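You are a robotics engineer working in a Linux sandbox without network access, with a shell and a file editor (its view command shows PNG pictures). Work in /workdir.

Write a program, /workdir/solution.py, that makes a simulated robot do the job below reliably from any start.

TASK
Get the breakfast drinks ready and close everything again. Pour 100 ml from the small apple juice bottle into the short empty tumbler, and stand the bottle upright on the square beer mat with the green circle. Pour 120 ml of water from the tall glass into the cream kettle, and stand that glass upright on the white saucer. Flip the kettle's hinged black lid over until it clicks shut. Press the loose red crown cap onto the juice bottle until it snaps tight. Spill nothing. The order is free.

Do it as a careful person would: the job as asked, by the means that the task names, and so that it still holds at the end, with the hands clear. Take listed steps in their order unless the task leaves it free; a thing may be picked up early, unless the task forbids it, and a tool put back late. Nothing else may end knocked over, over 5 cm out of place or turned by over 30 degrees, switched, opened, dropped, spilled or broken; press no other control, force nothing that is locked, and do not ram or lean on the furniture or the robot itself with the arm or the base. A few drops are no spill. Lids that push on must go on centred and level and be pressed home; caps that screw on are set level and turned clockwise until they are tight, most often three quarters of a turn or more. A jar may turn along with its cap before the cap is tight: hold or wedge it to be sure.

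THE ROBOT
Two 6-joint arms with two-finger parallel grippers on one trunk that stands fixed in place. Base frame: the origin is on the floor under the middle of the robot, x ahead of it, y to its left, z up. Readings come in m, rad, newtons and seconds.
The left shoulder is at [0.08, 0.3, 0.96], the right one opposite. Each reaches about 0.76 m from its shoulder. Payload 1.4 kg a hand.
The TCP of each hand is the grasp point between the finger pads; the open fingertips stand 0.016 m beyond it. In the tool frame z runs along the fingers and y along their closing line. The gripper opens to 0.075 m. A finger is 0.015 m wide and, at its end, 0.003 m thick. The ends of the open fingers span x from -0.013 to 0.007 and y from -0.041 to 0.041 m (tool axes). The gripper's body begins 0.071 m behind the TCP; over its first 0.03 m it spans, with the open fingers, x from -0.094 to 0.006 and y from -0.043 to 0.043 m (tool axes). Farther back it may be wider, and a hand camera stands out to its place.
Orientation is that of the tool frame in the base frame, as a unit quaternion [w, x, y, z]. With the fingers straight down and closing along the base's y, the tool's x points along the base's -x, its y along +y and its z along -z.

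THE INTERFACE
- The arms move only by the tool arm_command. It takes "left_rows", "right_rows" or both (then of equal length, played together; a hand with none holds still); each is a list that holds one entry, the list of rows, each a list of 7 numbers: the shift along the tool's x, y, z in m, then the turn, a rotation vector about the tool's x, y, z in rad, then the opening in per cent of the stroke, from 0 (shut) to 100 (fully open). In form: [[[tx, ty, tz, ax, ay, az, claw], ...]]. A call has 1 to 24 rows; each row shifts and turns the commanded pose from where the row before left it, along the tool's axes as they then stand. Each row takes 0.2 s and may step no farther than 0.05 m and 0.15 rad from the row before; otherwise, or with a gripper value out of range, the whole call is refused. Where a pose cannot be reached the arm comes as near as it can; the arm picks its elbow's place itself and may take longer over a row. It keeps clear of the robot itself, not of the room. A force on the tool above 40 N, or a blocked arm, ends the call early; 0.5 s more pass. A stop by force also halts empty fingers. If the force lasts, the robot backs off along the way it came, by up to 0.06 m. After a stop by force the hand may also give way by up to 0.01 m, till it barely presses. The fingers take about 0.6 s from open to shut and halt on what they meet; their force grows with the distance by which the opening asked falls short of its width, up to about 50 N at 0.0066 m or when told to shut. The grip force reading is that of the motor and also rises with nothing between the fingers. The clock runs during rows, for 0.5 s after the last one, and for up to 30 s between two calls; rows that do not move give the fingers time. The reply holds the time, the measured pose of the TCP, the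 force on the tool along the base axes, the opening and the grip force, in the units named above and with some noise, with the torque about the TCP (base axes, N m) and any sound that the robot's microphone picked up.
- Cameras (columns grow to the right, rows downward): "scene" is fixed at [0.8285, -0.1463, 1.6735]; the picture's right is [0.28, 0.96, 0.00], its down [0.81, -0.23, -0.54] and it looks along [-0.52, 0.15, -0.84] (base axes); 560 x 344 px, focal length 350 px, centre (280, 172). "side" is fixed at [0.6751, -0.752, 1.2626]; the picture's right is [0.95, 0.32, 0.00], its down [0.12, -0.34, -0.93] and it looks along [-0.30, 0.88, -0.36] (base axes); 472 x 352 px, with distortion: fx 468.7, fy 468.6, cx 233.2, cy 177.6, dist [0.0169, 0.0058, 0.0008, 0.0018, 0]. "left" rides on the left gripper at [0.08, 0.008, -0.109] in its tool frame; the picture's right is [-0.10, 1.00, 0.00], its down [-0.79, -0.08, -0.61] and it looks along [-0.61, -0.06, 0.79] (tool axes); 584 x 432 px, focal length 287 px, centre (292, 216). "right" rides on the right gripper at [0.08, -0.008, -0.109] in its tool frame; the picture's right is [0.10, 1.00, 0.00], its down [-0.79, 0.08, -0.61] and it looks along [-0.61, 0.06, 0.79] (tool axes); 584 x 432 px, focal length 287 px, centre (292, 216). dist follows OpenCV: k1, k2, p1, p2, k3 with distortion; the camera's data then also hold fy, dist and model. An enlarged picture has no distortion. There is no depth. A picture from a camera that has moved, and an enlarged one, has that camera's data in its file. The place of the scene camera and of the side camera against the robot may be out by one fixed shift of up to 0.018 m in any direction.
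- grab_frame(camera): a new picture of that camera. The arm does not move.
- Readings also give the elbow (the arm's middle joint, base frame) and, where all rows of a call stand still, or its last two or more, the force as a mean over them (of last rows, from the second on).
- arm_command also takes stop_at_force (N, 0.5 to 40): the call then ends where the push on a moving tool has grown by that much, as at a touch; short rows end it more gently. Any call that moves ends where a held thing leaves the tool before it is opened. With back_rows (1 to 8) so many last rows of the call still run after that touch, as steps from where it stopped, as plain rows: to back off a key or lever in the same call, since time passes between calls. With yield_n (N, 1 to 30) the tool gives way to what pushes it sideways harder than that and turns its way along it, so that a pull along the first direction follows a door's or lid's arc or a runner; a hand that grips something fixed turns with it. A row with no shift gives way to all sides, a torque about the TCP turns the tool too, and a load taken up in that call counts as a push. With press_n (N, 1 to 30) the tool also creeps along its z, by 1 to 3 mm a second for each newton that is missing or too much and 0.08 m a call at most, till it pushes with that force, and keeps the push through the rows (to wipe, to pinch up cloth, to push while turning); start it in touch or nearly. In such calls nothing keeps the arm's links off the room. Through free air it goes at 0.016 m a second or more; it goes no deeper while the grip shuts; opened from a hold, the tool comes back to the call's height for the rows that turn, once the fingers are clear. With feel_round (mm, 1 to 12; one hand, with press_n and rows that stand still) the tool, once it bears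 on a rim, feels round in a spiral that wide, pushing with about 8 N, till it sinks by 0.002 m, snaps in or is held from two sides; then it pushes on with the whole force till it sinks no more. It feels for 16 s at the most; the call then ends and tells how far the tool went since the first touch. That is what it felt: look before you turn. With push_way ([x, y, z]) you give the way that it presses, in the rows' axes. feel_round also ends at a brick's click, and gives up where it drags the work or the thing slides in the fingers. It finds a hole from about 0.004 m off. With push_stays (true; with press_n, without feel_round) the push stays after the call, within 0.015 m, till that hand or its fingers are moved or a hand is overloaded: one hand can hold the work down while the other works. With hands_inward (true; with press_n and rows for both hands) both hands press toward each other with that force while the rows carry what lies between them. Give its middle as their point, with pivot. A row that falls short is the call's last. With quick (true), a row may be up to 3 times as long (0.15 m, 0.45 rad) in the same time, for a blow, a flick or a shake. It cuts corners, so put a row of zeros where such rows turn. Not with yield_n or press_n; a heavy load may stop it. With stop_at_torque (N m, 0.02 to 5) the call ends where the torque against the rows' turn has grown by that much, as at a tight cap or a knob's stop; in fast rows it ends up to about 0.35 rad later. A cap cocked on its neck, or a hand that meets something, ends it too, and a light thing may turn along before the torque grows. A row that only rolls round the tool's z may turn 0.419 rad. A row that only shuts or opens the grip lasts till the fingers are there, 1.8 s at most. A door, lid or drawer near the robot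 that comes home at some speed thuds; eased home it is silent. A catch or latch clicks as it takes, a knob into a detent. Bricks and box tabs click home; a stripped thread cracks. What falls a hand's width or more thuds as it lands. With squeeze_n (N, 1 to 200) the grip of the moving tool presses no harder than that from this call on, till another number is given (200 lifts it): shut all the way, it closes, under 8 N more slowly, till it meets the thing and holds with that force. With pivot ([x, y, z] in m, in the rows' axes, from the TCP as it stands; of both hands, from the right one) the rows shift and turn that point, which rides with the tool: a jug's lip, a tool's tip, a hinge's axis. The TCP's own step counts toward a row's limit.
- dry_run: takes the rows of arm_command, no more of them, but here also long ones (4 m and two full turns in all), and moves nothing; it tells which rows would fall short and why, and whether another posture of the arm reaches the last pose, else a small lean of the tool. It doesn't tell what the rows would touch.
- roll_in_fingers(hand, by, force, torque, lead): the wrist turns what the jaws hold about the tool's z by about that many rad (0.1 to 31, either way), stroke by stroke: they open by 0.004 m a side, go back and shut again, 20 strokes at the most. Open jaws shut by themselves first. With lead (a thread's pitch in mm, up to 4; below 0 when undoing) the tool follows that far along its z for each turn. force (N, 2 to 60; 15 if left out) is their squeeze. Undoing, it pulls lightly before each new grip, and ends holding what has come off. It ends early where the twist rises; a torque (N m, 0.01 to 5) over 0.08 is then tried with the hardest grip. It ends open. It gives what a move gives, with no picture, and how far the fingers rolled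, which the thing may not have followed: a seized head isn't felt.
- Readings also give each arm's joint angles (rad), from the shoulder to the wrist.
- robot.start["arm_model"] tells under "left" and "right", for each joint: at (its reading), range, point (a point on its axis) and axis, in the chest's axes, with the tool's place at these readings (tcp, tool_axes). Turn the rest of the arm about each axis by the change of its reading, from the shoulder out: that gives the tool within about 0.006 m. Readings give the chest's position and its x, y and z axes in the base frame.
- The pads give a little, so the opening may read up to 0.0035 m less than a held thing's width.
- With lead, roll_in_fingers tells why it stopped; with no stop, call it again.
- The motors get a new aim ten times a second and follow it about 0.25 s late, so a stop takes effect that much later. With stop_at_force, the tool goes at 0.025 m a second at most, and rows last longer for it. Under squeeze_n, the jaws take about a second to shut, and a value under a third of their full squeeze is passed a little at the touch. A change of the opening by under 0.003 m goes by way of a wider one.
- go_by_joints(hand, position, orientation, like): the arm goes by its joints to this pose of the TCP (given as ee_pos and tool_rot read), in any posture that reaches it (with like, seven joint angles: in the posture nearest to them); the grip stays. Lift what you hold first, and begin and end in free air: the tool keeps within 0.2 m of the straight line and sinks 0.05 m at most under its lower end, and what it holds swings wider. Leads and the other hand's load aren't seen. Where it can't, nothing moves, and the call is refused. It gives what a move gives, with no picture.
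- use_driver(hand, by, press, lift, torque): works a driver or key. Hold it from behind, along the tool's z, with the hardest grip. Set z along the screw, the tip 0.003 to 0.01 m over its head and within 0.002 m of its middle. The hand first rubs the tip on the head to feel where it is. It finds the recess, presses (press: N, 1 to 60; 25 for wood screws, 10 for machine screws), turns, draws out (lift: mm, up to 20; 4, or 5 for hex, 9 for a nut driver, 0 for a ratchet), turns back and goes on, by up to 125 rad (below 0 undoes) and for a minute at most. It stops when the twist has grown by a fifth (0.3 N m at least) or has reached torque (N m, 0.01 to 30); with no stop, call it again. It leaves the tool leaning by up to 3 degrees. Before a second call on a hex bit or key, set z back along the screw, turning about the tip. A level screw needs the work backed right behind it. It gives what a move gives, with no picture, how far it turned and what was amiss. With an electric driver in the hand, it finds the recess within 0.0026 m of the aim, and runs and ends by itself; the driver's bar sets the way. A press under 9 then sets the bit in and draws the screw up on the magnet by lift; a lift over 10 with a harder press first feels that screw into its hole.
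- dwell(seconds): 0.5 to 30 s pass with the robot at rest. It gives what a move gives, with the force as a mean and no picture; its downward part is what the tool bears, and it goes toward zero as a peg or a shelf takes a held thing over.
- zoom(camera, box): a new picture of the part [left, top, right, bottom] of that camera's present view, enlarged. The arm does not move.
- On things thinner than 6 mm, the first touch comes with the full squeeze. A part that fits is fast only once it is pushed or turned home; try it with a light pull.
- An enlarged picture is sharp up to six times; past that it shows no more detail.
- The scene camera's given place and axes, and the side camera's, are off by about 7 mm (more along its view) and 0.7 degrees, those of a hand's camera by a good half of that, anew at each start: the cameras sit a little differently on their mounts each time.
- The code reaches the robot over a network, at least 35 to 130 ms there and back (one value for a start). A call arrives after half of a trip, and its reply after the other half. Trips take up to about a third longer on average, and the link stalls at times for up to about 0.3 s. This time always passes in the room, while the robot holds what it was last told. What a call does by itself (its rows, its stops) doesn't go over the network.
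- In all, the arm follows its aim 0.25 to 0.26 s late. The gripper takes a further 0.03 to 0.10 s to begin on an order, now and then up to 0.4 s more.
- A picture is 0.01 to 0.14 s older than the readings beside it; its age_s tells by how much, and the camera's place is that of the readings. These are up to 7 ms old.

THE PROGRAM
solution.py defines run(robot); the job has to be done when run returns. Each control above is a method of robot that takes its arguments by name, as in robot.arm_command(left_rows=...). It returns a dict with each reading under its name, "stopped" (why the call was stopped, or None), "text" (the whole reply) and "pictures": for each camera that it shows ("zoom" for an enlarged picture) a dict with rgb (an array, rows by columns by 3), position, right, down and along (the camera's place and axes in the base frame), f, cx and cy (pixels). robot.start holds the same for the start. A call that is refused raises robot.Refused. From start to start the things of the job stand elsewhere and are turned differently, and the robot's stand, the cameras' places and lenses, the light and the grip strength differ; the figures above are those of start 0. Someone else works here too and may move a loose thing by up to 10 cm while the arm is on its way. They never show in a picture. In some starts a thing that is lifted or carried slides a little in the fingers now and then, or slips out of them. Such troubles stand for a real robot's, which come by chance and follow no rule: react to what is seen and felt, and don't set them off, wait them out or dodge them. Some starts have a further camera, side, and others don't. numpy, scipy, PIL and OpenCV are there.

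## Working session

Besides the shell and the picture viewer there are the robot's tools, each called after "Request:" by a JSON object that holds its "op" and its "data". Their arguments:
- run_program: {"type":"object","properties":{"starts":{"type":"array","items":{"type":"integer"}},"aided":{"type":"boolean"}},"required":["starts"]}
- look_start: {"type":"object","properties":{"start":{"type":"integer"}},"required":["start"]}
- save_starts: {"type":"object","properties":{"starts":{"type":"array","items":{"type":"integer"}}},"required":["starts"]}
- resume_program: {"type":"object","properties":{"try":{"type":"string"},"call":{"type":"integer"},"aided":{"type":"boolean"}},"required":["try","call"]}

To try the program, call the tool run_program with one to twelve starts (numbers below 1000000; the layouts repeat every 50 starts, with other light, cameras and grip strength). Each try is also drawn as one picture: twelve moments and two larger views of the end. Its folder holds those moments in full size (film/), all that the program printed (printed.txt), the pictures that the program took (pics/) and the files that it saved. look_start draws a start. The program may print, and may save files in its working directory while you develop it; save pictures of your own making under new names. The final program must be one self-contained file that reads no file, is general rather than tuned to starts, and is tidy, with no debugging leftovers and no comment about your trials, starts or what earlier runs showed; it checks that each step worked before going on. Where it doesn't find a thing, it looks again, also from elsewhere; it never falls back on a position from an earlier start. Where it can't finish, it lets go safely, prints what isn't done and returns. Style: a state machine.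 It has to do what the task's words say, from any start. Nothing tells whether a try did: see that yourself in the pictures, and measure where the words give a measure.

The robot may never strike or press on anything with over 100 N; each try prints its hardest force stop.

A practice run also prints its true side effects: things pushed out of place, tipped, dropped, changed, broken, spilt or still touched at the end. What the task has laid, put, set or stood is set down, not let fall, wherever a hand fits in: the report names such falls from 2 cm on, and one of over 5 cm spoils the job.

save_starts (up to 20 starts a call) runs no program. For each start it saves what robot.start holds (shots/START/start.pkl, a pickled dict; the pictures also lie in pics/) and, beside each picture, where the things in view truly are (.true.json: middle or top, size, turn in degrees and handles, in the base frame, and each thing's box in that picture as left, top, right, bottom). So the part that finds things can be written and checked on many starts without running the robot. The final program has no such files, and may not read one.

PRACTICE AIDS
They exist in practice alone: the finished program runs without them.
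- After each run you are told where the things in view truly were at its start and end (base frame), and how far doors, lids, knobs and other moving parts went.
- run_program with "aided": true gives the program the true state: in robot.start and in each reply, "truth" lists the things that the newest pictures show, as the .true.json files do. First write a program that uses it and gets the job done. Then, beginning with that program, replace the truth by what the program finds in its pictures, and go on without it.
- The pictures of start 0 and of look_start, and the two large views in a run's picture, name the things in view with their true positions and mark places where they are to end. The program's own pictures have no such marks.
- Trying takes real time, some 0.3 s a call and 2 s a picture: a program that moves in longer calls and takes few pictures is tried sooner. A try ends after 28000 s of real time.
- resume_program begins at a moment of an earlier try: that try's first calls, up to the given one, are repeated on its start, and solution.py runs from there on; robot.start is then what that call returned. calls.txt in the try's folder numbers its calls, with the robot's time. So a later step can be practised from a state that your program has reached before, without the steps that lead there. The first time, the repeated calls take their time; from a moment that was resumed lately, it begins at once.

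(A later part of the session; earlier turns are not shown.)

```bash
cd /workdir && cat src/c_planning.py
```

```text
# ---------------------------------------------------------------------------------------------------------------
# Planning: every choice of a pose or a path is the one with the most room to things, robot and joint limits.
# ---------------------------------------------------------------------------------------------------------------

AMPLE = 0.035
GRIP_DEPTH = 0.005
APPROACH = 0.085
HOVER = 0.06
DROOP = 0.045
CLUTTER_HEIGHT = 0.15
ROBOT_POSTS = [[-0.05, 0, 0.035, 0, 2, 0], [0.06, 0.3, 0.05, 0, 0.99, 0], [0.06, -0.3, 0.05, 0, 0.99, 0]]
GRIPS = {"bottle": [(15, 0.084), (21, 0.082), (27, 0.084), (32, 0.088)],
         "glass": [(20, 0.08), (27, 0.08), (10, 0.11), (15, 0.095), (25, 0.095), (35, 0.1), (45, 0.11)]}
CAP_PITCHES = rad([0, 12, 20])
CAP_OPENING = 0.05


def balls_in_hand(name, grip):
    """The balls of a vessel in the tool frame; grip is the vessel's pose in that frame."""
    balls = VESSELS[name].balls()
    return np.column_stack([apply(grip, balls[:, :3]), balls[:, 3]])


def post_distance(centres, radii, posts):
    posts = np.asarray(posts, np.float32)
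    centres = centres.astype(np.float32)[..., None, :]
    out = np.hypot(centres[..., 0] - posts[:, 0], centres[..., 1] - posts[:, 1]) - posts[:, 2]
    over = np.maximum(posts[:, 3] - centres[..., 2], centres[..., 2] - posts[:, 4])
    distance = np.hypot(np.maximum(out, 0), np.maximum(over, 0)) + np.minimum(np.maximum(out, over), 0) - posts[:, 5]
    return (distance.min(-1) - radii).min(-1)


class Space:
    """What one arm has to keep clear of. The table beyond x = far counts as cluttered."""

    def __init__(self, chain, posts, far):
        self.chain, self.posts, self.far = chain, ROBOT_POSTS + posts, far

    def room(self, tools, balls, load=NO_BALLS, resting=False, reaching_down=0):
        """Least distance for each tool pose. A resting load and the first few balls may touch the table."""
        joints, slack = self.chain.solve(tools.reshape(-1, 4, 4))
        room = np.minimum(slack * 0.2, 0.1)
        on_tool = np.vstack([balls, load])
        reachable = np.flatnonzero(slack > 0)
        for part in np.array_split(reachable, len(reachable) // 300 + 1):
            centres, radii = self.chain.balls(joints[part], on_tool)
            x, y, z = np.moveaxis(centres, -1, 0)
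            floor = z - TABLE_Z
            floor[:, :reaching_down] = 1
            if resting:
                floor[:, len(balls):len(on_tool)] = 1
            crossbar = np.hypot(np.maximum(x - 0.15, 0), np.maximum(z - 0.865, 0))
            clutter = np.maximum(np.minimum(self.far - x, 0.65 - np.abs(y)), z - TABLE_Z - CLUTTER_HEIGHT)
            fixed = (np.minimum.reduce([floor + 0.008, crossbar, clutter + 0.01]) - radii).min(-1)
            shoulder, elbow, _, _ = self.chain.links(joints[part])
            along = unit(elbow - shoulder)[:, None]
            offset = centres[:, :len(on_tool)] - shoulder[:, None]
            offset -= along * np.clip((offset * along).sum(-1, keepdims=True), 0, UPPER_ARM)
            own = (np.linalg.norm(offset, axis=-1) - on_tool[:, 3]).min(-1) - 0.045
            room[part] = np.minimum.reduce([room[part], fixed, own, post_distance(centres, radii, self.posts)])
        return room.reshape(tools.shape[:-2])

    def route(self, start, goal, balls, load=NO_BALLS):
        """The poses of a short, free path, or None. With a load the tool goes straight and turns about the vertical."""
        rng, level = np.random.default_rng(0), len(load) > 0
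        ends = self.room(np.array([start, goal]), balls, load)

        def poses_of(corners):
            if level:
                return densify(corners, 0.015, 0.1)
            joints = self.chain.joints(np.array(corners))
            counts = (np.abs(np.diff(joints, axis=0)) @ [30, 30, 25, 15, 12, 8]).astype(int) + 2
            return self.chain.tool(np.vstack([np.linspace(a, b, n) for a, b, n in zip(joints, joints[1:], counts)]))

        def shortfall(poses):
            wanted = np.full(len(poses), 0.03)
            for end, room in zip((start, goal), ends):
                distance, angle = gap_between(poses, end)
                wanted = np.minimum(wanted, room - 0.003 + 0.15 * (distance + 0.1 * angle))
            if np.abs(np.diff(self.chain.joints(poses), axis=0)).max(initial=0) > 0.6:
                return 1.0
            return (wanted - self.room(poses, balls, load)).max()

        def raised(frame, height):
            return shifted(frame, UP * max(0, height - frame[2, 3]))

        heights = max(start[2, 3], goal[2, 3]) + np.array([0, 0.04, 0.08, 0.13, 0.19])
        paths = [[start, goal]] + [[start, raised(start, h), raised(goal, h), goal] for h in heights]
        middles = blend(start, goal, rng.uniform(0.1, 0.9, 800))
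        turns = rng.normal(0, 0.45, (800, 3)) * (UP if level else 1)
        middles = pose(middles[:, :3, 3] + rng.normal([-0.03, 0, 0.06], [0.1, 0.1, 0.07], (800, 3)),
                       rot(turns) @ middles[:, :3, :3])
        for middle in middles[self.room(middles, balls, load) > 0.03][:90]:
            first, last = (raised(end, min(middle[2, 3], end[2, 3] + rng.uniform(-0.1, 0.25))) for end in (start, goal))
            paths.append([start, first, middle, last, goal])
        paths.sort(key=lambda path: np.dot([1, 0.1], np.sum(gap_between(np.array(path[:-1]), np.array(path[1:])), 1)))
        best, least = None, 0.018
        for poses in (poses_of(path) for path in paths if self.chain.solve(np.array(path[1:-1] or [goal]))[1].min() > 0):
            lack = shortfall(poses)
            if lack <= 0:
                return poses
            if lack < least:
                best, least = poses, lack
        return best


def search(merit_of, low, high, count):
    """The best parameters between two bounds, by sampling and narrowing in; also their merit."""
    rng = np.random.default_rng(0)
    low, high = np.array(low, float), np.array(high, float)
    samples = rng.uniform(low, high, (count, len(low)))
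    for spread in (0.08, 0.04, 0.02):
        best = samples[np.argsort(-merit_of(samples))[:12]]
        samples = np.vstack([best, np.repeat(best, 20, 0) + rng.normal(0, spread, (240, len(low))) * (high - low)])
        samples = np.clip(samples, low, high)
    merits = merit_of(samples)
    return samples[merits.argmax()], merits.max()


def side_grip(pitch, height):
    """A vessel's pose in the tool frame when it is gripped from the side at this height."""
    axes = tool_axes(0, pitch)
    return np.linalg.inv(pose(UP * height + GRIP_DEPTH * axes[:, 2], axes))


def top_grip(pitch):
    """The cap's pose in the tool frame when it is gripped from above, with the fingertips on the table."""
    return pose([-0.003, 0, FINGER_END - 0.0015], rot_about(1, np.pi + pitch))


def standing_tools(place, grip, yaws):
    """Tool poses that hold a thing upright at a place."""
    return pose(place, rot_about(2, yaws)) @ np.linalg.inv(grip)


def plan_stand(space, name, place, grip):
    """The best tool pose at a standing vessel, the shift to where the open hand is clear of it, and the merit."""
    vessel = VESSELS[name]
    yaws, slopes = (grid.ravel() for grid in np.meshgrid(rad(np.arange(-130, 131, 5.0)), [0.3, 0.8, 1.6, 4.0]))
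    tools = standing_tools(place, grip, yaws)
    over_top = place[2] + vessel.height + 0.045 - tools[:, 2, 3]
    aways = (UP * slopes[:, None] - heading(yaws)) * np.minimum(APPROACH, over_top / slopes)[:, None]
    outward = shifted(tools[:, None], np.linspace(0, 1, 5)[:, None] * aways[:, None])
    upward = shifted(tools[:, None], np.array([0, HOVER / 2, HOVER])[:, None] * UP)
    room = np.minimum.reduce([
        space.room(outward, hand_balls()).min(1),
        space.room(upward, hand_balls(2 * vessel.radius), balls_in_hand(name, grip), resting=True).min(1),
        post_distance(apply(outward, BODY_BALLS[:, :3]), BODY_BALLS[:, 3], posts_of(name, pose(place), None)).min(1) + 0.012])
    merit = np.minimum(room, AMPLE) - 0.003 * np.abs(space.chain.joints(tools)[:, 4]) - 0.001 * np.abs(slopes - 0.8)
    best = merit.argmax()
    return tools[best], aways[best], merit[best]


def plan_cap(space, place, grip):
    """The best tool pose that holds the cap level at a place; also its merit."""
    tools = standing_tools(place, grip, rad(np.arange(-180, 180, 5.0)))
    room = space.room(shifted(tools[:, None], np.array([0, 0.025, 0.05])[:, None] * UP), hand_balls(CAP_OPENING), reaching_down=6)
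    merit = np.minimum(room.min(1), AMPLE) - 0.003 * np.abs(space.chain.joints(tools)[:, 5])
    return tools[merit.argmax()], merit.max()


class Pour:
    """Poses of a vessel that tilts toward a receiver, with its lip over the receiver once it is ready to flow.

    way: the direction of the tilt; turn: the hand's yaw from it; gap: the lip's height over the rim; short, aside:
    the lip's place from the middle of the opening; unwind: how far the hand yaws back as the vessel comes upright.
    """

    LOWERING = rad(12)

    def __init__(self, drink, choice):
        self.drink, self.vessel, self.receiver = drink, VESSELS[drink.vessel], VESSELS[drink.receiver]
        self.way, self.turn, self.gap, self.short, self.aside, self.unwind = np.moveaxis(choice, -1, 0)

    def vessel_pose(self, receiver_place, tilt):
        toward, across, ready = heading(self.way), heading(self.way + np.pi / 2), self.drink.ready_tilt

        def axes_at(angle, spin):
            return rot(across * np.asarray(angle)[..., None]) @ rot_about(2, self.way + self.turn + spin)

        flowing = np.maximum(tilt, ready)
        lip = self.vessel.mouth * heading(-self.turn) + self.vessel.height * UP
        over = self.receiver.height + self.gap + 0.03 * np.maximum(1 / np.tan(flowing), 0)
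        aim = receiver_place - self.short[..., None] * toward + self.aside[..., None] * across + over[..., None] * UP
        foot = aim - (axes_at(flowing, 0) @ lip[..., None])[..., 0]
        lift = np.asarray(np.interp(tilt, [0, ready - self.LOWERING, ready], [0.05, 0.025, 0]))
        return pose(foot + lift[..., None] * UP, axes_at(tilt, self.unwind * np.clip(1 - tilt / ready, 0, 1)))


def plan_pour(space, drink, place, grip):
    """The best way to pour from a held vessel into the receiver at a place; also its merit."""
    ready, most = drink.ready_tilt, drink.most_tilt
    tilts = np.array([0, ready - Pour.LOWERING, 0, ready / 3, 2 * ready / 3, ready, (ready + most) / 2, most])
    drooping = np.arange(len(tilts)) < 2
    balls, load = hand_balls(2 * VESSELS[drink.vessel].radius), balls_in_hand(drink.vessel, grip)
    leeway = VESSELS[drink.receiver].bores[-1] / 5

    def merit_of(choices):
        tools = Pour(drink, choices[:, None]).vessel_pose(place, tilts) @ np.linalg.inv(grip)
        joints, slack = space.chain.solve(tools[:, 2:])
        good = (slack.min(1) > 0) & (np.abs(np.diff(joints, axis=1)).max((1, 2)) < 1.2)
        room = np.full(len(choices), -0.2)
        room[good] = (space.room(shifted(tools[good], -DROOP * drooping[:, None] * UP), balls, load) + 0.02 * drooping).min(1)
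        _, turn, gap, short, aside, unwind = choices.T
        return (np.minimum(room + 0.005, AMPLE) - 0.12 * (gap - 0.02) - 0.15 * np.hypot(short - drink.throw, aside)
                - 0.01 * np.cos(turn) ** 2 - 0.003 * np.abs(joints[:, -1, 4]) - 0.003 * np.abs(unwind))

    choice, merit = search(merit_of, [-np.pi, rad(-130), 0.015, drink.throw - leeway / 2, -leeway, -0.8],
                           [np.pi, rad(130), 0.18, drink.throw + leeway / 2, leeway, 0.8], 4000)
    return Pour(drink, choice), merit


def plan_transfer(table, drink):
    """The merit, the hand and the side grip that serve best to take, pour and set down a vessel."""
    name, options = drink.vessel, []
    for hand in SIDE:
        free, at_stand = table.space(hand, [name]), table.space(hand, [name, drink.stand])
        for pitch, height in GRIPS[name]:
            grip = side_grip(rad(pitch), height)
            ends = [plan_stand(free, name, table.place(name), grip)[2], plan_stand(at_stand, name, table.seat(drink.stand), grip)[2]]
            options.append((ends, hand, grip, free))
    best = (-np.inf, None, None)
    for ends, hand, grip, free in sorted(options, key=lambda option: -min(option[0]))[:7]:
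        if 0.8 * min(ends) + 0.2 * AMPLE > best[0] + 0.002:
            merits = ends + [plan_pour(free, drink, table.place(drink.receiver), grip)[1]]
            best = max(best, (0.8 * min(merits) + 0.2 * np.mean(merits), hand, grip), key=lambda option: option[0])
    return best


def lid_stroke(kettle, choice, angles):
    """Tool poses whose shut fingertips lie on the lid's top at these angles.

    choice: the touched spot (from the hinge, to the side), the tool's yaw and pitch at first and at last, its roll.
    """
    reach, aside, yaw, pitch, last_yaw, last_pitch, roll = np.moveaxis(choice, -1, 0)
    done = np.clip(1 - angles / LID_OPEN, 0, 1)
    axes = tool_axes(yaw + done * (last_yaw - yaw), pitch + done * (last_pitch - pitch), roll)
    lid, spot = lid_frame(kettle, angles), np.stack([-reach, aside, 0 * reach + LID_TOP + 0.004], -1)
    return lid @ pose(spot, np.swapaxes(lid[..., :3, :3], -1, -2) @ axes) @ pose([0.003, 0, 0.004 - FINGER_END])


def plan_lid(space, kettle):
    """The best stroke that folds the lid shut, in a space without the lid; also its merit."""
    angles = np.r_[LID_BEHIND, np.linspace(LID_OPEN, 0, 5)]
    to_lid = np.linalg.inv(lid_frame(kettle, np.minimum(angles, LID_OPEN)))
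    balls = hand_balls(0)[4:]
    lid = [[-LID_MIDDLE, 0, LID_RADIUS, LID_TOP - LID_THICKNESS, LID_TOP, 0], [*LID_KNOB[:2], 0.013, 0, 0.028, 0]]

    def merit_of(choices):
        tools = lid_stroke(kettle, choices[:, None], angles)
        joints, slack = space.chain.solve(tools)
        good = (slack.min(1) > 0) & (np.abs(np.diff(joints, axis=1)).max((1, 2)) < 0.7)
        room = np.full(len(choices), -0.2)
        from_lid = post_distance(apply(to_lid @ tools[good], balls[:, :3]), balls[:, 3], lid)
        room[good] = np.minimum(space.room(tools[good], balls) + 0.01, from_lid + 0.012).min(1)
        reach, aside, yaw, pitch, last_yaw, last_pitch, roll = choices.T
        on_lid = np.minimum(LID_RADIUS - np.hypot(reach - LID_MIDDLE, aside), np.hypot(reach + LID_KNOB[0], aside) - 0.008)
        return (np.minimum(room, AMPLE) + 2 * np.minimum(on_lid - 0.018, 0) + 0.2 * reach + 0.006 * np.sin(last_pitch)
                - 0.004 * (np.abs(last_yaw - yaw) + np.abs(last_pitch - pitch)) - 0.001 * np.abs(roll))

    return search(merit_of, [0.055, -0.036, -1.9, -0.1, -1.9, 0.3, -1.9], [0.095, 0.036, 1.9, 1.5, 1.9, 1.5, 1.9], 5000)


def plan_lookout(space, camera, balls, points, blockers, former):
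    """A tool pose from which the hand's camera sees the points well and otherwise than from the former places."""
    middle = points.mean(0)

    def cameras_of(choices):
        way, rise, distance, roll = choices.T
        axes = tool_axes(way, rise, roll)
        return pose(middle - distance[:, None] * axes[..., 2], axes @ rot_about(0, -0.35))

    def merit_of(choices):
        cameras = cameras_of(choices)
        room = space.room(cameras @ np.linalg.inv(camera), balls)
        eyes = cameras[room > 0, :3, 3]
        rays, to_balls = points - eyes[:, None], blockers[:, :3] - eyes[:, None]
        ahead = unit(rays) @ np.swapaxes(to_balls, 1, 2)
        crossed = (to_balls ** 2).sum(-1)[:, None] - ahead ** 2 < blockers[:, 3] ** 2
        hidden = np.ones(len(choices))
        hidden[room > 0] = (crossed & (ahead > 0) & (ahead < np.linalg.norm(rays, axis=-1)[..., None])).any(-1).mean(-1)
        way, rise, distance, roll = choices.T
        glare = np.clip(np.cos(way) * np.cos(rise) - 0.35, 0, 1)
        repeated = sum(np.exp(-np.linalg.norm(cameras[:, :3, 3] - place, axis=-1) / 0.15) for place in former)
        return 60 * np.minimum(room - AMPLE, 0) - 2 * hidden - glare - repeated - 0.7 * np.abs(rise - 0.8) - 0.5 * distance

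    choice, merit = search(merit_of, [-np.pi, 0.45, 0.25, -np.pi], [np.pi, 1.35, 0.75, np.pi], 8000)
    return cameras_of(choice[None])[0] @ np.linalg.inv(camera), merit
```

```bash
cd /workdir && cat src/e_views.py src/f_finding.py; cat tools/mk.sh tools/lib.py tools/plantest.py
```

```text
# ---------------------------------------------------------------------------------------------------------------
# Pictures. A thing is where the edges that it would show agree best with the edges in the pictures.
# ---------------------------------------------------------------------------------------------------------------

class View:
    """A picture with its camera. Pixel coordinates count from the middle of the first pixel."""

    def __init__(self, name, picture):
        self.name, self.rgb = name, np.ascontiguousarray(picture["rgb"], np.uint8)
        left, _, right = np.linalg.svd(np.column_stack([picture["right"], picture["down"], picture["along"]]))
        self.given = self.camera = pose(picture["position"], left @ right)
        self.focal, self.centre = picture["f"], np.array([picture["cx"], picture["cy"]]) - 0.5
        self.size = np.array(self.rgb.shape[1::-1])
        self.joints, self.on_tool, self.robot_balls = None, None, NO_BALLS

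    def local(self, points):
        return (points - self.camera[:3, 3]) @ self.camera[:3, :3]

    def project(self, points):
        local = self.local(points)
        return self.centre + self.focal * local[..., :2] / np.maximum(local[..., 2:], 1e-3)

    def scale(self, points):
        """Pixels to a metre at these points."""
        return self.focal / np.maximum(self.local(points)[..., 2], 0.05)

    def on_plane(self, pixels, height):
        rays = np.concatenate([(pixels - self.centre) / self.focal, np.ones_like(pixels[..., :1])], -1) @ self.camera[:3, :3].T
        return self.camera[:3, 3] + rays * (height - self.camera[2, 3]) / np.minimum(rays[..., 2:], -1e-3)

    def inside(self, pixels, margin=2):
        return ((pixels >= margin) & (pixels <= self.size - 1 - margin)).all(-1)

    def depths(self, balls):
        """For each pixel, how far the camera sees before one of the balls gets in its way."""
        depths = np.full(self.rgb.shape[:2], 9, np.float32)
        centres = self.local(balls[:, :3])
        ring = heading(np.arange(16) * np.pi / 8)
        for centre, radius in sorted(zip(centres, balls[:, 3]), key=lambda ball: -ball[0][2]):
            if centre[2] > radius + 0.01:
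                first = unit(np.cross(centre, [0.01, 1, 0]))
                edge = centre + radius * ring @ [first, np.cross(unit(centre), first), centre]
                pixels = self.centre + self.focal * edge[:, :2] / edge[:, 2:]
                cv2.fillConvexPoly(depths, np.clip(pixels, -9999, 9999).round().astype(np.int32), centre[2] - radius / 2)
        return depths

    def grain(self, blur):
        """The direction of the edge at each pixel as a vector of twice its angle, of length one for a plain edge."""
        image = cv2.GaussianBlur(self.rgb.astype(np.float32), (0, 0), float(np.clip(blur / 2, 0.6, 1.5)))
        dx, dy = cv2.Scharr(image, -1, 1, 0, scale=1 / 32), cv2.Scharr(image, -1, 0, 1, scale=1 / 32)
        xx, yy, xy = (cv2.transform(product, np.ones((1, 3))) for product in (dx * dx, dy * dy, dx * dy))
        power = xx + yy
        power += 6 * np.percentile(power[::4, ::4], 40) + 1
        return cv2.GaussianBlur(np.dstack([(yy - xx) / power, -2 * xy / power]), (0, 0), max(0.5, blur))


def sample(image, pixels):
    flat = pixels.reshape(-1, 2).astype(np.float32)
    padded = np.resize(flat, (len(flat) // 4096 + 1, min(len(flat), 4096), 2))
    values = cv2.remap(image, padded, None, cv2.INTER_LINEAR, borderMode=cv2.BORDER_REPLICATE)
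    return values.reshape((-1,) + image.shape[2:])[:len(flat)].reshape(pixels.shape[:-1] + image.shape[2:])


class EdgeMap:
    """The edges of a view, blurred over so many metres at a place, and what hides parts of that view."""

    def __init__(self, view, place, blur, blockers=NO_BALLS):
        self.view = view
        self.layers = np.dstack([view.grain(blur * view.scale(place)), view.depths(np.vstack([view.robot_balls, blockers]))])

    def agreement(self, points, tangents, weights, shift=0.0):
        """The summed agreement of edges with the picture, and the summed weight of those that are in sight."""
        view = self.view
        local, along = view.local(points), tangents @ view.camera[:3, :3]
        depth = np.maximum(local[..., 2:], 1e-3)
        flat = local[..., :2] / depth
        pixels = view.centre + view.focal * flat + shift
        u, v = np.moveaxis(along[..., :2] - flat * along[..., 2:], -1, 0)
        cosine, sine, free = np.moveaxis(sample(self.layers, pixels), -1, 0)
        seen = weights * view.inside(pixels) * (local[..., 2] > 0.03) * (local[..., 2] < free)
        return (seen * (cosine * (u * u - v * v) + sine * 2 * u * v) / (u * u + v * v + 1e-9)).sum(-1), seen.sum(-1)


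DISCS = {"cap": (CAP_RADIUS, CAP_HEIGHT / 2), "mat": (MAT_CIRCLE, MAT_HEIGHT), "saucer": (SAUCER_RADIUS, SAUCER_HEIGHT)}


def circle(radius, height, angles):
    """Points, tangents and weights of a circle about the z axis."""
    outward = heading(angles)
    return radius * outward + height * UP, np.cross(UP, outward), np.ones(np.shape(angles))


def joined(frames, parts):
    """Edges given in parts in a thing's own axes, as one set in the base frame."""
    points, tangents, weights = zip(*parts)
    return (apply(frames, np.concatenate(points, -2)), np.concatenate(tangents, -2) @ np.swapaxes(frames[..., :3, :3], -1, -2),
            np.concatenate(weights, -1))


def seen_from(frames, eye):
    return (eye - frames[..., :3, 3])[..., None, :] @ frames[..., :3, :3]


def outline(name, frames, eye, count):
    """Points, tangents and weights of the edges that a thing shows to an eye, for each of its poses."""
    eye = seen_from(frames, eye)
    facing, away = bearing(eye), np.hypot(eye[..., 0], eye[..., 1])
    turns = facing + (np.arange(count) + 0.5) * 2 * np.pi / count
    if name == "cap":
        parts = [circle(CAP_RADIUS, (np.cos(turns - facing) < 0)[..., None] * (CAP_HEIGHT - 0.001), turns)]
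    elif name in DISCS:
        parts = [circle(*DISCS[name], turns)]
    else:
        vessel = VESSELS[name]
        heights = (np.arange(count // 2) + 0.5) * vessel.height / (count // 2)
        radii = vessel.outer_radius(heights)
        slopes = (vessel.outer_radius(heights + 0.003) - vessel.outer_radius(heights - 0.003)) / 0.006
        cosine = (radii - slopes * (heights - eye[..., 2])) / away
        parts = []
        for side in (-1, 1):
            outward = heading(facing + side * np.arccos(np.clip(cosine, -1, 1)))
            parts.append((radii[:, None] * outward + heights[:, None] * UP, slopes[:, None] * outward + UP,
                          (np.abs(cosine) < 1) * 1.0))
        foot = facing + np.linspace(-1.2, 1.2, count // 3)
        parts += [circle(vessel.mouth - 0.001, vessel.height, turns), circle(*vessel.outer[1, ::-1], foot)]
    return joined(frames, parts)


def fittings(lid_angle, frames, eye, count):
    """The edges of the kettle's handle and lid."""
    eye = seen_from(frames, eye)
    middles = np.concatenate([np.linspace(a, b, count // 8, endpoint=False) for a, b in zip(HANDLE[:-1], HANDLE[1:])])
    along = np.gradient(middles, axis=0) + 0 * eye
    across = HANDLE_RADIUS * unit(np.cross(along, eye - middles))
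    points, tangents, weights = circle(LID_RADIUS, LID_TOP / 2, np.arange(count) * 2 * np.pi / count + 0 * eye[..., 0])
    lid = joined(lid_frame(np.eye(4), lid_angle), [(points - [LID_MIDDLE, 0, 0], tangents, weights)])
    return joined(frames, [(middles + side * across, along, np.ones(along.shape[:-1])) for side in (-1, 1)] + [lid])


def mouth_ring(frames, eye, count):
    bottle, turns = VESSELS["bottle"], np.arange(count) * 2 * np.pi / count + 0 * seen_from(frames, eye)[..., 0]
    return joined(frames, [circle(radius, bottle.height, turns) for radius in (bottle.mouth, bottle.bores[-1])])


def tint(name, rgb):
    """Above zero where a pixel has the colour of the cap, of the mat's circle or of the saucer."""
    red, green, blue = np.moveaxis(rgb.astype(np.float32), -1, 0)
    if name == "cap":
        return (red - 1.6 * green - np.abs(green - blue) * 1.5 - 12) / (red + 30)
    if name == "mat":
        return (green - np.maximum(red, blue)) / (green + 30) - 0.07
    return np.minimum(blue / (red + 1) - 0.82, (np.minimum(green, blue) - 150) / 200)


def spot_disc(view, name):
    """The place on the table of the roundest patch that has a disc's colour and size, or None."""
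    radius, height = DISCS[name]
    mask = (tint(name, cv2.GaussianBlur(view.rgb, (0, 0), 0.8)) > 0).astype(np.uint8)
    best, best_share = None, 0.72
    for contour in cv2.findContours(mask, cv2.RETR_EXTERNAL, cv2.CHAIN_APPROX_NONE)[0]:
        if len(contour) >= 10 and view.inside(contour[:, 0], 1).all():
            points = view.on_plane(contour[:, 0], TABLE_Z + height)[:, :2].astype(np.float32)
            middle, extent = cv2.minEnclosingCircle(points)
            if 0.7 < extent / radius < 1.4 and 0.1 < middle[0] < 0.9 and abs(middle[1]) < 0.6:
                share = cv2.contourArea(points) / (np.pi * extent ** 2)
                if share > best_share:
                    best, best_share = np.array([*middle, TABLE_Z]), share
    return best


# ---------------------------------------------------------------------------------------------------------------
# Finding the things, and finding out from them where the cameras and the hands truly are.
# ---------------------------------------------------------------------------------------------------------------

ARM_SPREAD = np.r_[rad([0.6, 0.6, 0.6, 2, 2, 3]), [0.002] * 3, 0.0035, 0.0035, 0.005, rad([0.35] * 3)]
SCENE_SPREAD = np.r_[0.011, 0.011, 0.015, rad([0.6] * 3)]
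PIVOT = 0.07 * UP


class Rig:
    """The true arms and camera mounts; the values tell in standard deviations how they differ from the reported ones."""

    def __init__(self, home, values=np.zeros(36)):
        self.home, self.values, self.chains = home, values, {}
        mounts = {"scene": values[30:] * SCENE_SPREAD}
        for hand, part in zip(SIDE, values[:30].reshape(2, 15) * ARM_SPREAD):
            shift = (Chain(hand).tool(home[hand]) - Chain(hand, part[:6]).tool(home[hand]))[:3, 3]
            self.chains[hand], mounts[hand] = Chain(hand, part[:6], shift + part[6:9]), part[9:]
        self.mounts = {name: pose(mount[:3], rot(mount[3:])) for name, mount in mounts.items()}

    def place(self, views):
        for name, mount in self.mounts.items():
            group = [view for view in views if view.name == name]
            if name in SIDE and group:
                for view, tool in zip(group, self.chains[name].tool(np.array([view.joints for view in group]))):
                    view.camera = tool @ view.on_tool @ mount
            else:
                for view in group:
                    view.camera = view.given @ mount


def calibrate(rig, things, sightings):
    """The rig and the things' poses that explain the sightings best, and the share of the sightings that they do explain.

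    A sighting holds a view, a thing's name, a point on that thing, the pixel where it shows and that pixel's doubt.
    """
    names, views = sorted({sighting[1] for sighting in sightings}), list({sighting[0]: 0 for sighting in sightings})
    seen_in, seen, points, pixels, doubts = zip(*sightings)
    index = np.array([names.index(name) for name in seen])
    points = np.array([apply(things[name], [point])[0] for name, point in zip(seen, points)])
    centres, focals = np.array([view.centre for view in seen_in]), np.array([[view.focal] for view in seen_in])

    def shifts(values):
        return np.pad(values[36:].reshape(-1, 2) * 0.03, ((0, 0), (0, 1)))

    def misses(values):
        Rig(rig.home, values[:36]).place(views)
        cameras = np.array([view.camera for view in seen_in])
        local = ((points + shifts(values)[index] - cameras[:, :3, 3])[:, None] @ cameras[:, :3, :3])[:, 0]
        return (centres + focals * local[:, :2] / local[:, 2:] - pixels) / np.array(doubts)[:, None]

    values = np.r_[rig.values, np.zeros(2 * len(names))]
    for tolerance in (40, 20, 10, 5, 3, 3, 2, 2):
        miss = misses(values)
        slopes = np.array([(misses(values + 1e-4 * step) - miss).ravel() / 1e-4 for step in np.eye(len(values))])
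        trusted = slopes * np.repeat(1 / (1 + (miss ** 2).sum(1) / tolerance ** 2) ** 2, 2)
        values -= np.linalg.solve(trusted @ slopes.T + np.eye(len(values)), trusted @ miss.ravel() + values)
    fitting = np.mean(np.linalg.norm(misses(values), axis=1) < 3)
    moved = {name: shifted(things[name], shift) for name, shift in zip(names, shifts(values))}
    return Rig(rig.home, values[:36]), {**things, **moved}, fitting


def grid(reach, step):
    axes = [np.arange(-round(r / step), round(r / step) + 1) * step for r in reach]
    return np.stack(np.meshgrid(*axes), -1).reshape(-1, len(reach))


def fit(views, edges_of, frame, reach, blockers=NO_BALLS, finest=0.0006):
    """The pose near a frame that suits the views best, its edges' mean agreement, and how many views' worth showed.

    reach: how far to search along and about the frame's axes; turns count as arcs at the distance of PIVOT.
    """
    reach = np.array(reach, float)
    for step in [step for step in (0.007, 0.002, 0.0006, 0.0002) if finest <= step < reach.max() / 1.5]:
        moves = grid(reach, step)
        frames = frame @ pose(PIVOT + moves[:, :3], rot(moves[:, 3:] / PIVOT[2])) @ pose(-PIVOT)
        total = np.zeros((2, len(frames)))
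        for view in views:
            edge_map = EdgeMap(view, frame[:3, 3], 0.4 * step, blockers)
            for part in np.array_split(np.arange(len(frames)), len(frames) // 800 + 1):
                points, tangents, weights = edges_of(frames[part], view.camera[:3, 3], 18 if len(frames) > 3000 else 48)
                total[:, part] += np.array(edge_map.agreement(points, tangents, weights)) / weights.shape[-1]
        best = total[0].argmax()
        frame, (score, seen), reach = frames[best], total[:, best], np.minimum(reach, 1.3 * step)
    return frame, score / max(seen, 0.3), seen


def image_shift(edge_map, name, frame, reach):
    """By how many pixels a thing's outline lies off in a view, or None if it does not show well within reach."""
    edges, scale = outline(name, frame, edge_map.view.camera[:3, 3], 48), edge_map.view.scale(frame[:3, 3])
    step = 0.7 * max(1.0, 0.0007 * scale)
    shifts = grid([reach * scale] * 2, step)
    for _ in range(2):
        scores, seen = edge_map.agreement(*edges, shifts[:, None])
        shift, score, share = shifts[scores.argmax()], scores.max(), seen[scores.argmax()]
        shifts = shift + grid([step] * 2, step / 7)
    return shift if share > 0.5 * edges[2].sum() and score > 0.35 * share else None


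def sightings_of(name, frame, views, blockers):
    middle = UP * (VESSELS[name].height * 0.6 if name in VESSELS else DISCS[name][1])
    place = apply(frame, [middle])[0]
    for view in views:
        if view.inside(view.project(place)):
            shift = image_shift(EdgeMap(view, place, 0.0007, blockers), name, frame, 0.006 if view.name in SIDE else 0.02)
            if shift is not None:
                yield view, name, middle, view.project(place) + shift, max(0.5, 0.0008 * view.scale(place))


def read_volume(name, frame, views, span, blockers):
    """The millilitres in an upright vessel by the outline of the liquid's surface, or None if that does not show well."""
    vessel = VESSELS[name]
    levels = np.arange(vessel.inner[0, 0] + 0.004, vessel.height - 0.012, 0.00025)
    levels = levels[(vessel.volume(levels) > span[0]) & (vessel.volume(levels) < span[1])]
    ring, tangents, weights = circle(1, 0, np.arange(72) * np.pi / 36)
    points = apply(frame, levels[:, None] * UP)[:, None] + vessel.bore(levels)[:, None, None] * ring
    scores, seen = np.zeros((2, len(levels)))
    for view in views:
        edge_map = EdgeMap(view, frame[:3, 3], 0.0004, blockers)
        shift = image_shift(edge_map, name, frame, 0.01)
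        if shift is not None:
            scores, seen = (scores, seen) + np.array(edge_map.agreement(points, tangents, weights, shift)) / len(ring)
    best = scores.argmax()
    rival = scores[np.abs(levels - levels[best]) > 0.004].max()
    say('      level', name, dump('level', name=name, views=views, frame=frame, span=span, blockers=blockers), [v.name for v in views], '%.4f %.1f ml q %.2f seen %.2f rival %.2f' % (levels[best], vessel.volume(levels[best]), scores[best] / max(seen[best], 0.01), seen[best], rival / max(scores[best], 0.01)))
    if seen[best] > 0.5 and scores[best] > max(0.45 * seen[best], 1.2 * rival):
        return float(vessel.volume(levels[best]))
    return None
#!/bin/bash
/workdir/tools/build.sh a_geometry.py b_things.py c_planning.py d_arm.py e_views.py f_finding.py g_table.py dev.py h_job.py "$@"
import sys,os; sys.path.insert(0,'/workdir/tools')
from runio import load,pics
from mont import mont
from truth import truth,start
import pickle,glob,time
for _f in os.environ.get('MODS','a_geometry b_things c_planning d_arm e_views f_finding g_table h_job').split():
    exec(compile(open('/workdir/src/%s.py'%_f).read(),_f,'exec'))
np.set_printoptions(precision=2,suppress=True,linewidth=220)
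_d=open('/workdir/src/dev.py').read()
exec(_d[_d.index('NAMES='):_d.index('#END')])
def say(*a): pass
TRUE={};LAST={}
def rd(r,h):
    w,x,y,z=r[h+'_tool_rot']; return pose(r[h+'_ee_pos'],Rotation.from_quat([x,y,z,w]).as_matrix())
def dots(im,px,col=(0,255,255),k=1,r=1):
    for u in np.reshape(px,(-1,2)):
        if np.all(np.abs(u)<5000): cv2.circle(im,tuple(int(v) for v in ((u+0.5)*k-0.5)*16),int(r*16),col,-1,cv2.LINE_AA,4)
    return im
def survey_views(run):
    P=pics(run); V=[]; st=load(run)[0][2]
    for p in P:
        if p['i']==0: continue
        v=View(p['cam'],p); v.zoomed=p['zoom']; v.state=p['state']
        if v.name in SIDE:
            r=rd(p['state'],v.name); v.joints=Chain(v.name).joints(r); v.on_tool=np.linalg.inv(r)@v.given
        B=[]
        for h in SIDE:
            c,r=Chain(h).balls(Chain(h).joints(rd(p['state'],h)),hand_balls(p['state'][h+'_width'])); B.append(np.column_stack([c,r]))
        v.robot_balls=np.vstack(B); V.append(v)
    return V,{h:Chain(h).joints(rd(st,h)) for h in SIDE}
def dumps(run,kind):
    f='/workdir/runs/%s/dump.pkl'%run
    if not os.path.exists(f): return
    from PIL import Image
    L=load(run); fh=open(f,'rb')
    while True:
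        try: e=pickle.load(fh)
        except Exception: break
        if e['kind']!=kind: continue
        V=[]
        for d in e['views']:
            v=View.__new__(View); vars(v).update(d); P=L[v.index][2]['pictures']; p=P.get('zoom') or P[v.name]
            v.rgb=np.array(Image.open(p['file']).convert('RGB')); V.append(v)
        e['views']=V; e['run']=run; TRUE.clear(); TRUE.update(e['truth']); yield e
exec(open('/workdir/tools/lib.py').read())
class Fake:
    def __init__(s,n): s.start=start(n)
def setup(n):
    J=Job(Fake(n)); T=J.table
    for h,a in J.arms.items(): a.motors=PARKED[h]; a.goal=a.tool; a.width=a.opening=0.0
    for k,f in things_of(truth(n)).items(): f[2,3]=TABLE_Z; T.note(k,f)
    return J,T
def leg(T,h,a,b,balls,load=NO_BALLS):
    sp=T.space(h); p=sp.route(a,b,balls,load)
    return 'NONE' if p is None else '%d'%(sp.room(p,balls,load).min()*1e3)
if __name__=='__main__':
  for n in range(int(sys.argv[1]),35,int(sys.argv[2])):
    t0=time.time(); J,T=setup(n); J.order_parts(); line='%2d'%n
    for part in J.to_do[1:]:
        if part in J.drinks:
            d=J.drinks[part]; m,h,g=plan_transfer(T,d); park=J.arms[h].goal
            t1,a1,m1=plan_stand(T.space(h,[part]),part,T.place(part),g); r=[leg(T,h,park,shifted(t1,a1),hand_balls())]; T.things.pop(part)
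            P,m2=plan_pour(T.space(h),d,T.place(d.receiver),g); up=(P.vessel_pose(T.place(d.receiver),np.zeros(1))@np.linalg.inv(g))[0]
            t3,a3,m3=plan_stand(T.space(h,[d.stand]),part,T.seat(d.stand),g); hb,ld=hand_balls(0.06),balls_in_hand(part,g)
            r+=[leg(T,h,shifted(t1,HOVER*UP),up,hb,ld),leg(T,h,up,shifted(t3,HOVER*UP),hb,ld)]; T.note(part,pose(T.seat(d.stand))); r.append(leg(T,h,shifted(t3,a3),park,hand_balls()))
            line+=' | %s%s p%2.0f %2.0f %2.0f %2.0f t%4.0f g%3.0f [%s]'%(part[0],h[0],np.degrees(np.arcsin(-g[2,2])),m1*1e3,m2*1e3,m3*1e3,np.degrees(P.turn),P.gap*1e3,' '.join(r))
        elif part=='cap':
            o=[(plan_cap(T.space(h,['cap']),T.place('cap')),plan_cap(T.space(h,['cap','bottle']),T.place('bottle')+0.19*UP),h) for h in SIDE]
            (t1,m1),(t2,m2),h=max(o,key=lambda x:min(x[0][1],x[1][1])); park=J.arms[h].goal; hb=hand_balls(0.05)
            r=[leg(T,h,park,shifted(t1,0.05*UP),hb)]; T.things.pop('cap'); r+=[leg(T,h,shifted(t1,0.05*UP),shifted(t2,0.045*UP),hb),leg(T,h,shifted(t2,0.04*UP),park,hb)]
            line+=' | c%s %2.0f %2.0f [%s]'%(h[0],m1*1e3,m2*1e3,' '.join(r))
        else:
            K=T.things['kettle']; c,m,h=max([(*plan_lid(T.space(h,['lid']),K),h) for h in SIDE],key=lambda x:x[1]); park=J.arms[h].goal
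            r=[leg(T,h,park,lid_stroke(K,c,LID_BEHIND),hand_balls(0))]; T.lid_angle=0.0; r.append(leg(T,h,lid_stroke(K,c,rad(70)),park,hand_balls(0)))
            line+=' | l%s %2.0f [%s]'%(h[0],m*1e3,' '.join(r))
    print(line,'%.0fs'%(time.time()-t0),flush=True)
```

```bash
cd /workdir && ls runs | tail -8; cat tools/calls.py; grep -v MOVED runs/016_start1/out.txt | grep -v "\['stops so far: [0-9]*'\]" | cut -c1-220 | sed -n 1,200p | awk 'NR>12' | head -70
```

```text
015_start5
015_start6
015_start7
015_start8
015_start9
016_start1
016_start10
016_start8
exec(open('/workdir/tools/lib.py').read())
run,a,b,h,thing=sys.argv[1],int(sys.argv[2]),int(sys.argv[3]),sys.argv[4],sys.argv[5]
L=load(run)
np.set_printoptions(precision=4)
for i in range(a,b+1):
    n,kw,r=L[i][:3]
    if h+'_ee_pos' not in r: print(i,n,kw); continue
    t={x['name']:x for x in r.get('truth') or []}
    o=t.get(NAMES[thing])
    print(i,n[:6],r.get('time'),r[h+'_ee_pos'],np.degrees(Chain(h).joints(rd(r,h))).round(1),'w',r[h+'_width'],r[h+'_finger_force'],r[h+'_contact_force'],o and (o['centre'],o.get('tilt')),(r.get('stopped') or '')[:50])
    if len(sys.argv)>6: print('    ',{k:(np.round(v,4).tolist()) for k,v in kw.items() if k!='hand'})
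[37] STATE choose survey t 52.5
[37] STATE take_vessel glass t 52.5
[38]       locate saucer ['scene'] reach 0.035 moved [0.0, -0.6, 0.0] q 0.97 seen 0.71 err [0.1, -0.4]
[39]       locate kettle ['scene'] reach 0.035 moved [-1.2, -0.4, 0.0] q 0.76 seen 1.00 err [-1.0, -0.2, 0.4]
[40]       locate glass ['scene'] reach 0.035 moved [0.0, 0.0, 0.0] q 0.72 seen 0.89 err [0.5, 1.2]
[41]       locate tumbler ['scene'] reach 0.035 moved [1.8, 0.0, 0.0] q 0.75 seen 0.85 err [1.9, -0.5]
[42]       locate bottle ['scene'] reach 0.035 moved [0.6, 0.0, 0.0] q 0.72 seen 1.00 err [-0.8, 0.9]
[42]    plan glass left [29.6] [4.9, 0.0, 109.1] pitch 10
[46]       locate glass ['scene', 'left'] reach 0.035 moved [0.6, 0.0, 0.0] q 0.51 seen 1.51 err [1.1, 1.2]
[54]       locate glass ['scene', 'left'] reach 0.035 moved [0.0, -1.2, 0.0] q 0.52 seen 1.48 err [0.5, -0.0]
[55]    grasp glass width 0.059 tool err [0.8, -1.0, -0.1]
[57] STATE carry_to_receiver glass t 100.2
[59]       grip glass slide 2.8 [2.0, 0.0, 2.0] q 0.51 seen 1.45 model err [-0.9, 0.5, -0.8, 'tilt 0.4/0'] fit err [1.1, 0.1, 1.2, 'tilt 0.4/0']
[60]       locate kettle ['scene'] reach 0.035 moved [0.0, 1.4, 0.0] q 0.79 seen 1.00 err [0.2, 1.6, -0.6]
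[61]       locate tumbler ['scene'] reach 0.035 moved [-7.6, -26.4, 0.0] q 0.68 seen 0.35 err [-7.5, -26.9]
[62]       locate bottle ['scene'] reach 0.035 moved [1.8, 1.2, 0.0] q 0.32 seen 0.14 err [0.4, 2.1]
[62]    pour plan [28.4] way/turn [ 47. -78.] [54.0, 20.1, 10.7]
[63] STATE pour_pulse glass t 106.0
[65]       grip glass slide 3.0 [2.0, -2.0, -1.0] q 0.47 seen 1.45 model err [0.9, 1.6, 1.6, 'tilt 0.9/1'] fit err [1.5, -1.2, 0.7, 'tilt 0.9/1']
[66]       locate kettle ['scene'] reach 0.035 moved [0.6, 1.4, 0.0] q 0.74 seen 0.78 err [0.8, 1.6, -0.1]
[71]    ready: tool err [-0.2, -0.2, 0.2] true err [2.5, 3.2, -0.5, 'tilt 54.0/54']
[71]    PULSE glass peak 78.89 error 0.00 expect 110.0 from 193.9
[75]       level glass ['scene'] 0.0498 81.3 ml q 0.67 seen 0.83 rival 0.55
[75]    POURED glass 112.6 (expected 110.0) error now 0.30
[75] STATE pour_pulse glass t 122.5
[77]       grip glass slide 4.6 [4.0, -2.0, 1.0] q 0.51 seen 1.45 model err [-0.1, 2.1, 2.2, 'tilt 0.5/0'] fit err [2.2, -1.7, 3.2, 'tilt 0.5/0']
[78]       locate kettle ['scene'] reach 0.035 moved [0.0, 0.8, 0.0] q 0.77 seen 0.78 err [0.2, 1.0, 0.4]
[82]    ready: tool err [-0.3, -0.6, 0.9] true err [2.4, 3.9, 0.1, 'tilt 53.8/54']
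[82]    PULSE glass peak 78.26 error 0.30 expect 7.3 from 81.3
[86]       level glass ['scene'] 0.0483 77.9 ml q 0.64 seen 0.85 rival 0.64
[86]    POURED glass 116.0 (expected 119.9) error now -0.50
[86] STATE carry_to_stand glass t 138.3
[87]       locate kettle ['scene'] reach 0.035 moved [0.6, 1.4, 0.0] q 0.77 seen 0.76 err [0.8, 1.6, -0.1]
[88]       locate tumbler ['scene'] reach 0.035 moved [1.8, -0.2, 0.0] q 0.70 seen 1.00 err [1.9, -0.7]
[89]       locate bottle ['scene'] reach 0.035 moved [0.6, 0.0, 0.0] q 0.72 seen 1.00 err [-0.8, 0.9]
[89]    stand plan [34.8]
[92]       grip glass slide 9.8 [5.0, -2.0, 6.4] q 0.52 seen 1.48 model err [1.4, 2.6, 1.5, 'tilt 0.2/0'] fit err [1.6, -3.7, 7.9, 'tilt 0.7/0']
[93]       locate saucer ['scene'] reach 0.035 moved [0.0, -0.6, 0.0] q 0.96 seen 0.54 err [0.1, -0.4]
[93] STATE carry_to_stand glass t 142.0
[94]       locate kettle ['scene'] reach 0.035 moved [0.0, 1.4, 0.0] q 0.78 seen 1.00 err [0.2, 1.6, -0.1]
[95]       locate tumbler ['scene'] reach 0.035 moved [1.8, -0.2, 0.0] q 0.71 seen 1.00 err [1.9, -0.7]
[96]       locate bottle ['scene'] reach 0.035 moved [0.6, 0.0, 0.0] q 0.72 seen 1.00 err [-0.8, 0.9]
[96]    stand plan [31.7]
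[99]       grip glass slide 6.9 [4.8, -2.0, 4.6] q 0.51 seen 1.55 model err [1.2, -3.7, 7.7, 'tilt 0.2/1'] fit err [0.6, -7.8, 12.3, 'tilt 0.9/1']
[100]       locate saucer ['scene'] reach 0.035 moved [0.0, -0.6, 0.0] q 0.96 seen 0.54 err [0.1, -0.4]
[105]    down: tool err [-0.4, -3.1, 9.5] true err [1.0, -5.8, 8.6, 'tilt 2.1/1']
[107] STATE check_stand glass t 153.3
[110]       locate glass ['scene', 'left'] reach 0.035 moved [0.6, 7.6, 0.0] q 0.41 seen 1.49 err [1.3, 0.1]
[112]    lookout glass right merit -0.13 [ 0.2946 -0.2563  0.9527]
[114]       locate glass ['scene', 'left', 'right'] reach 0.13 moved [0.0, 9.0, 0.0] q 0.47 seen 2.38 err [0.7, 1.5]
[117]       locate glass ['scene', 'left', 'right', 'scene', 'left', 'right'] reach 0.008 moved [0.0, -0.6, 0.0] q 0.42 seen 4.26 err [0.7, 0.9]
[118]    standing off by [0.5, 1.7, 6.0] true [0.1, -0.8]
[118] STATE clear_hands glass t 165.1
[119] STATE choose glass t 169.9
[119] STATE shut_lid lid t 169.9
[120]       locate kettle ['scene'] reach 0.035 moved [0.0, 1.4, 0.0] q 0.79 seen 1.00 err [0.2, 1.6, -0.1]
[121]       locate tumbler ['scene'] reach 0.035 moved [1.8, -0.2, 0.0] q 0.70 seen 1.00 err [1.9, -0.7]
[122]       locate bottle ['scene'] reach 0.035 moved [0.6, 0.0, 0.0] q 0.72 seen 1.00 err [-0.8, 0.9]
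[123]       locate glass ['scene'] reach 0.035 moved [0.6, -0.6, 0.0] q 0.71 seen 0.89 err [1.3, 0.3]
[123]    lid plan left [37.2, 34.8]
[127]       locate kettle ['scene', 'left'] reach 0.035 moved [0.0, 0.8, 0.0] q 0.65 seen 1.48 err [0.2, 1.0, 0.4]
[128]    REPLY arm_command None ['heard: click']
[130] STATE clear_hands lid t 183.4
[131] STATE choose lid t 188.4
[131] STATE take_vessel bottle t 188.4
[132]       locate mat ['scene'] reach 0.035 moved [-0.6, 0.0, 0.0] q 0.97 seen 0.71 err [-2.1, 0.3]
[133]       locate kettle ['scene'] reach 0.035 moved [-0.6, 0.0, 0.0] q 0.80 seen 1.00 err [-0.4, 0.2, -0.1]
[134]       locate tumbler ['scene'] reach 0.035 moved [1.8, -0.2, 0.0] q 0.71 seen 1.00 err [1.9, -0.7]
[135]       locate bottle ['scene'] reach 0.035 moved [0.6, 0.0, 0.0] q 0.72 seen 1.00 err [-0.8, 0.9]
[136]       locate glass ['scene'] reach 0.035 moved [0.6, -2.0, 0.0] q 0.72 seen 0.88 err [1.3, -1.1]
```

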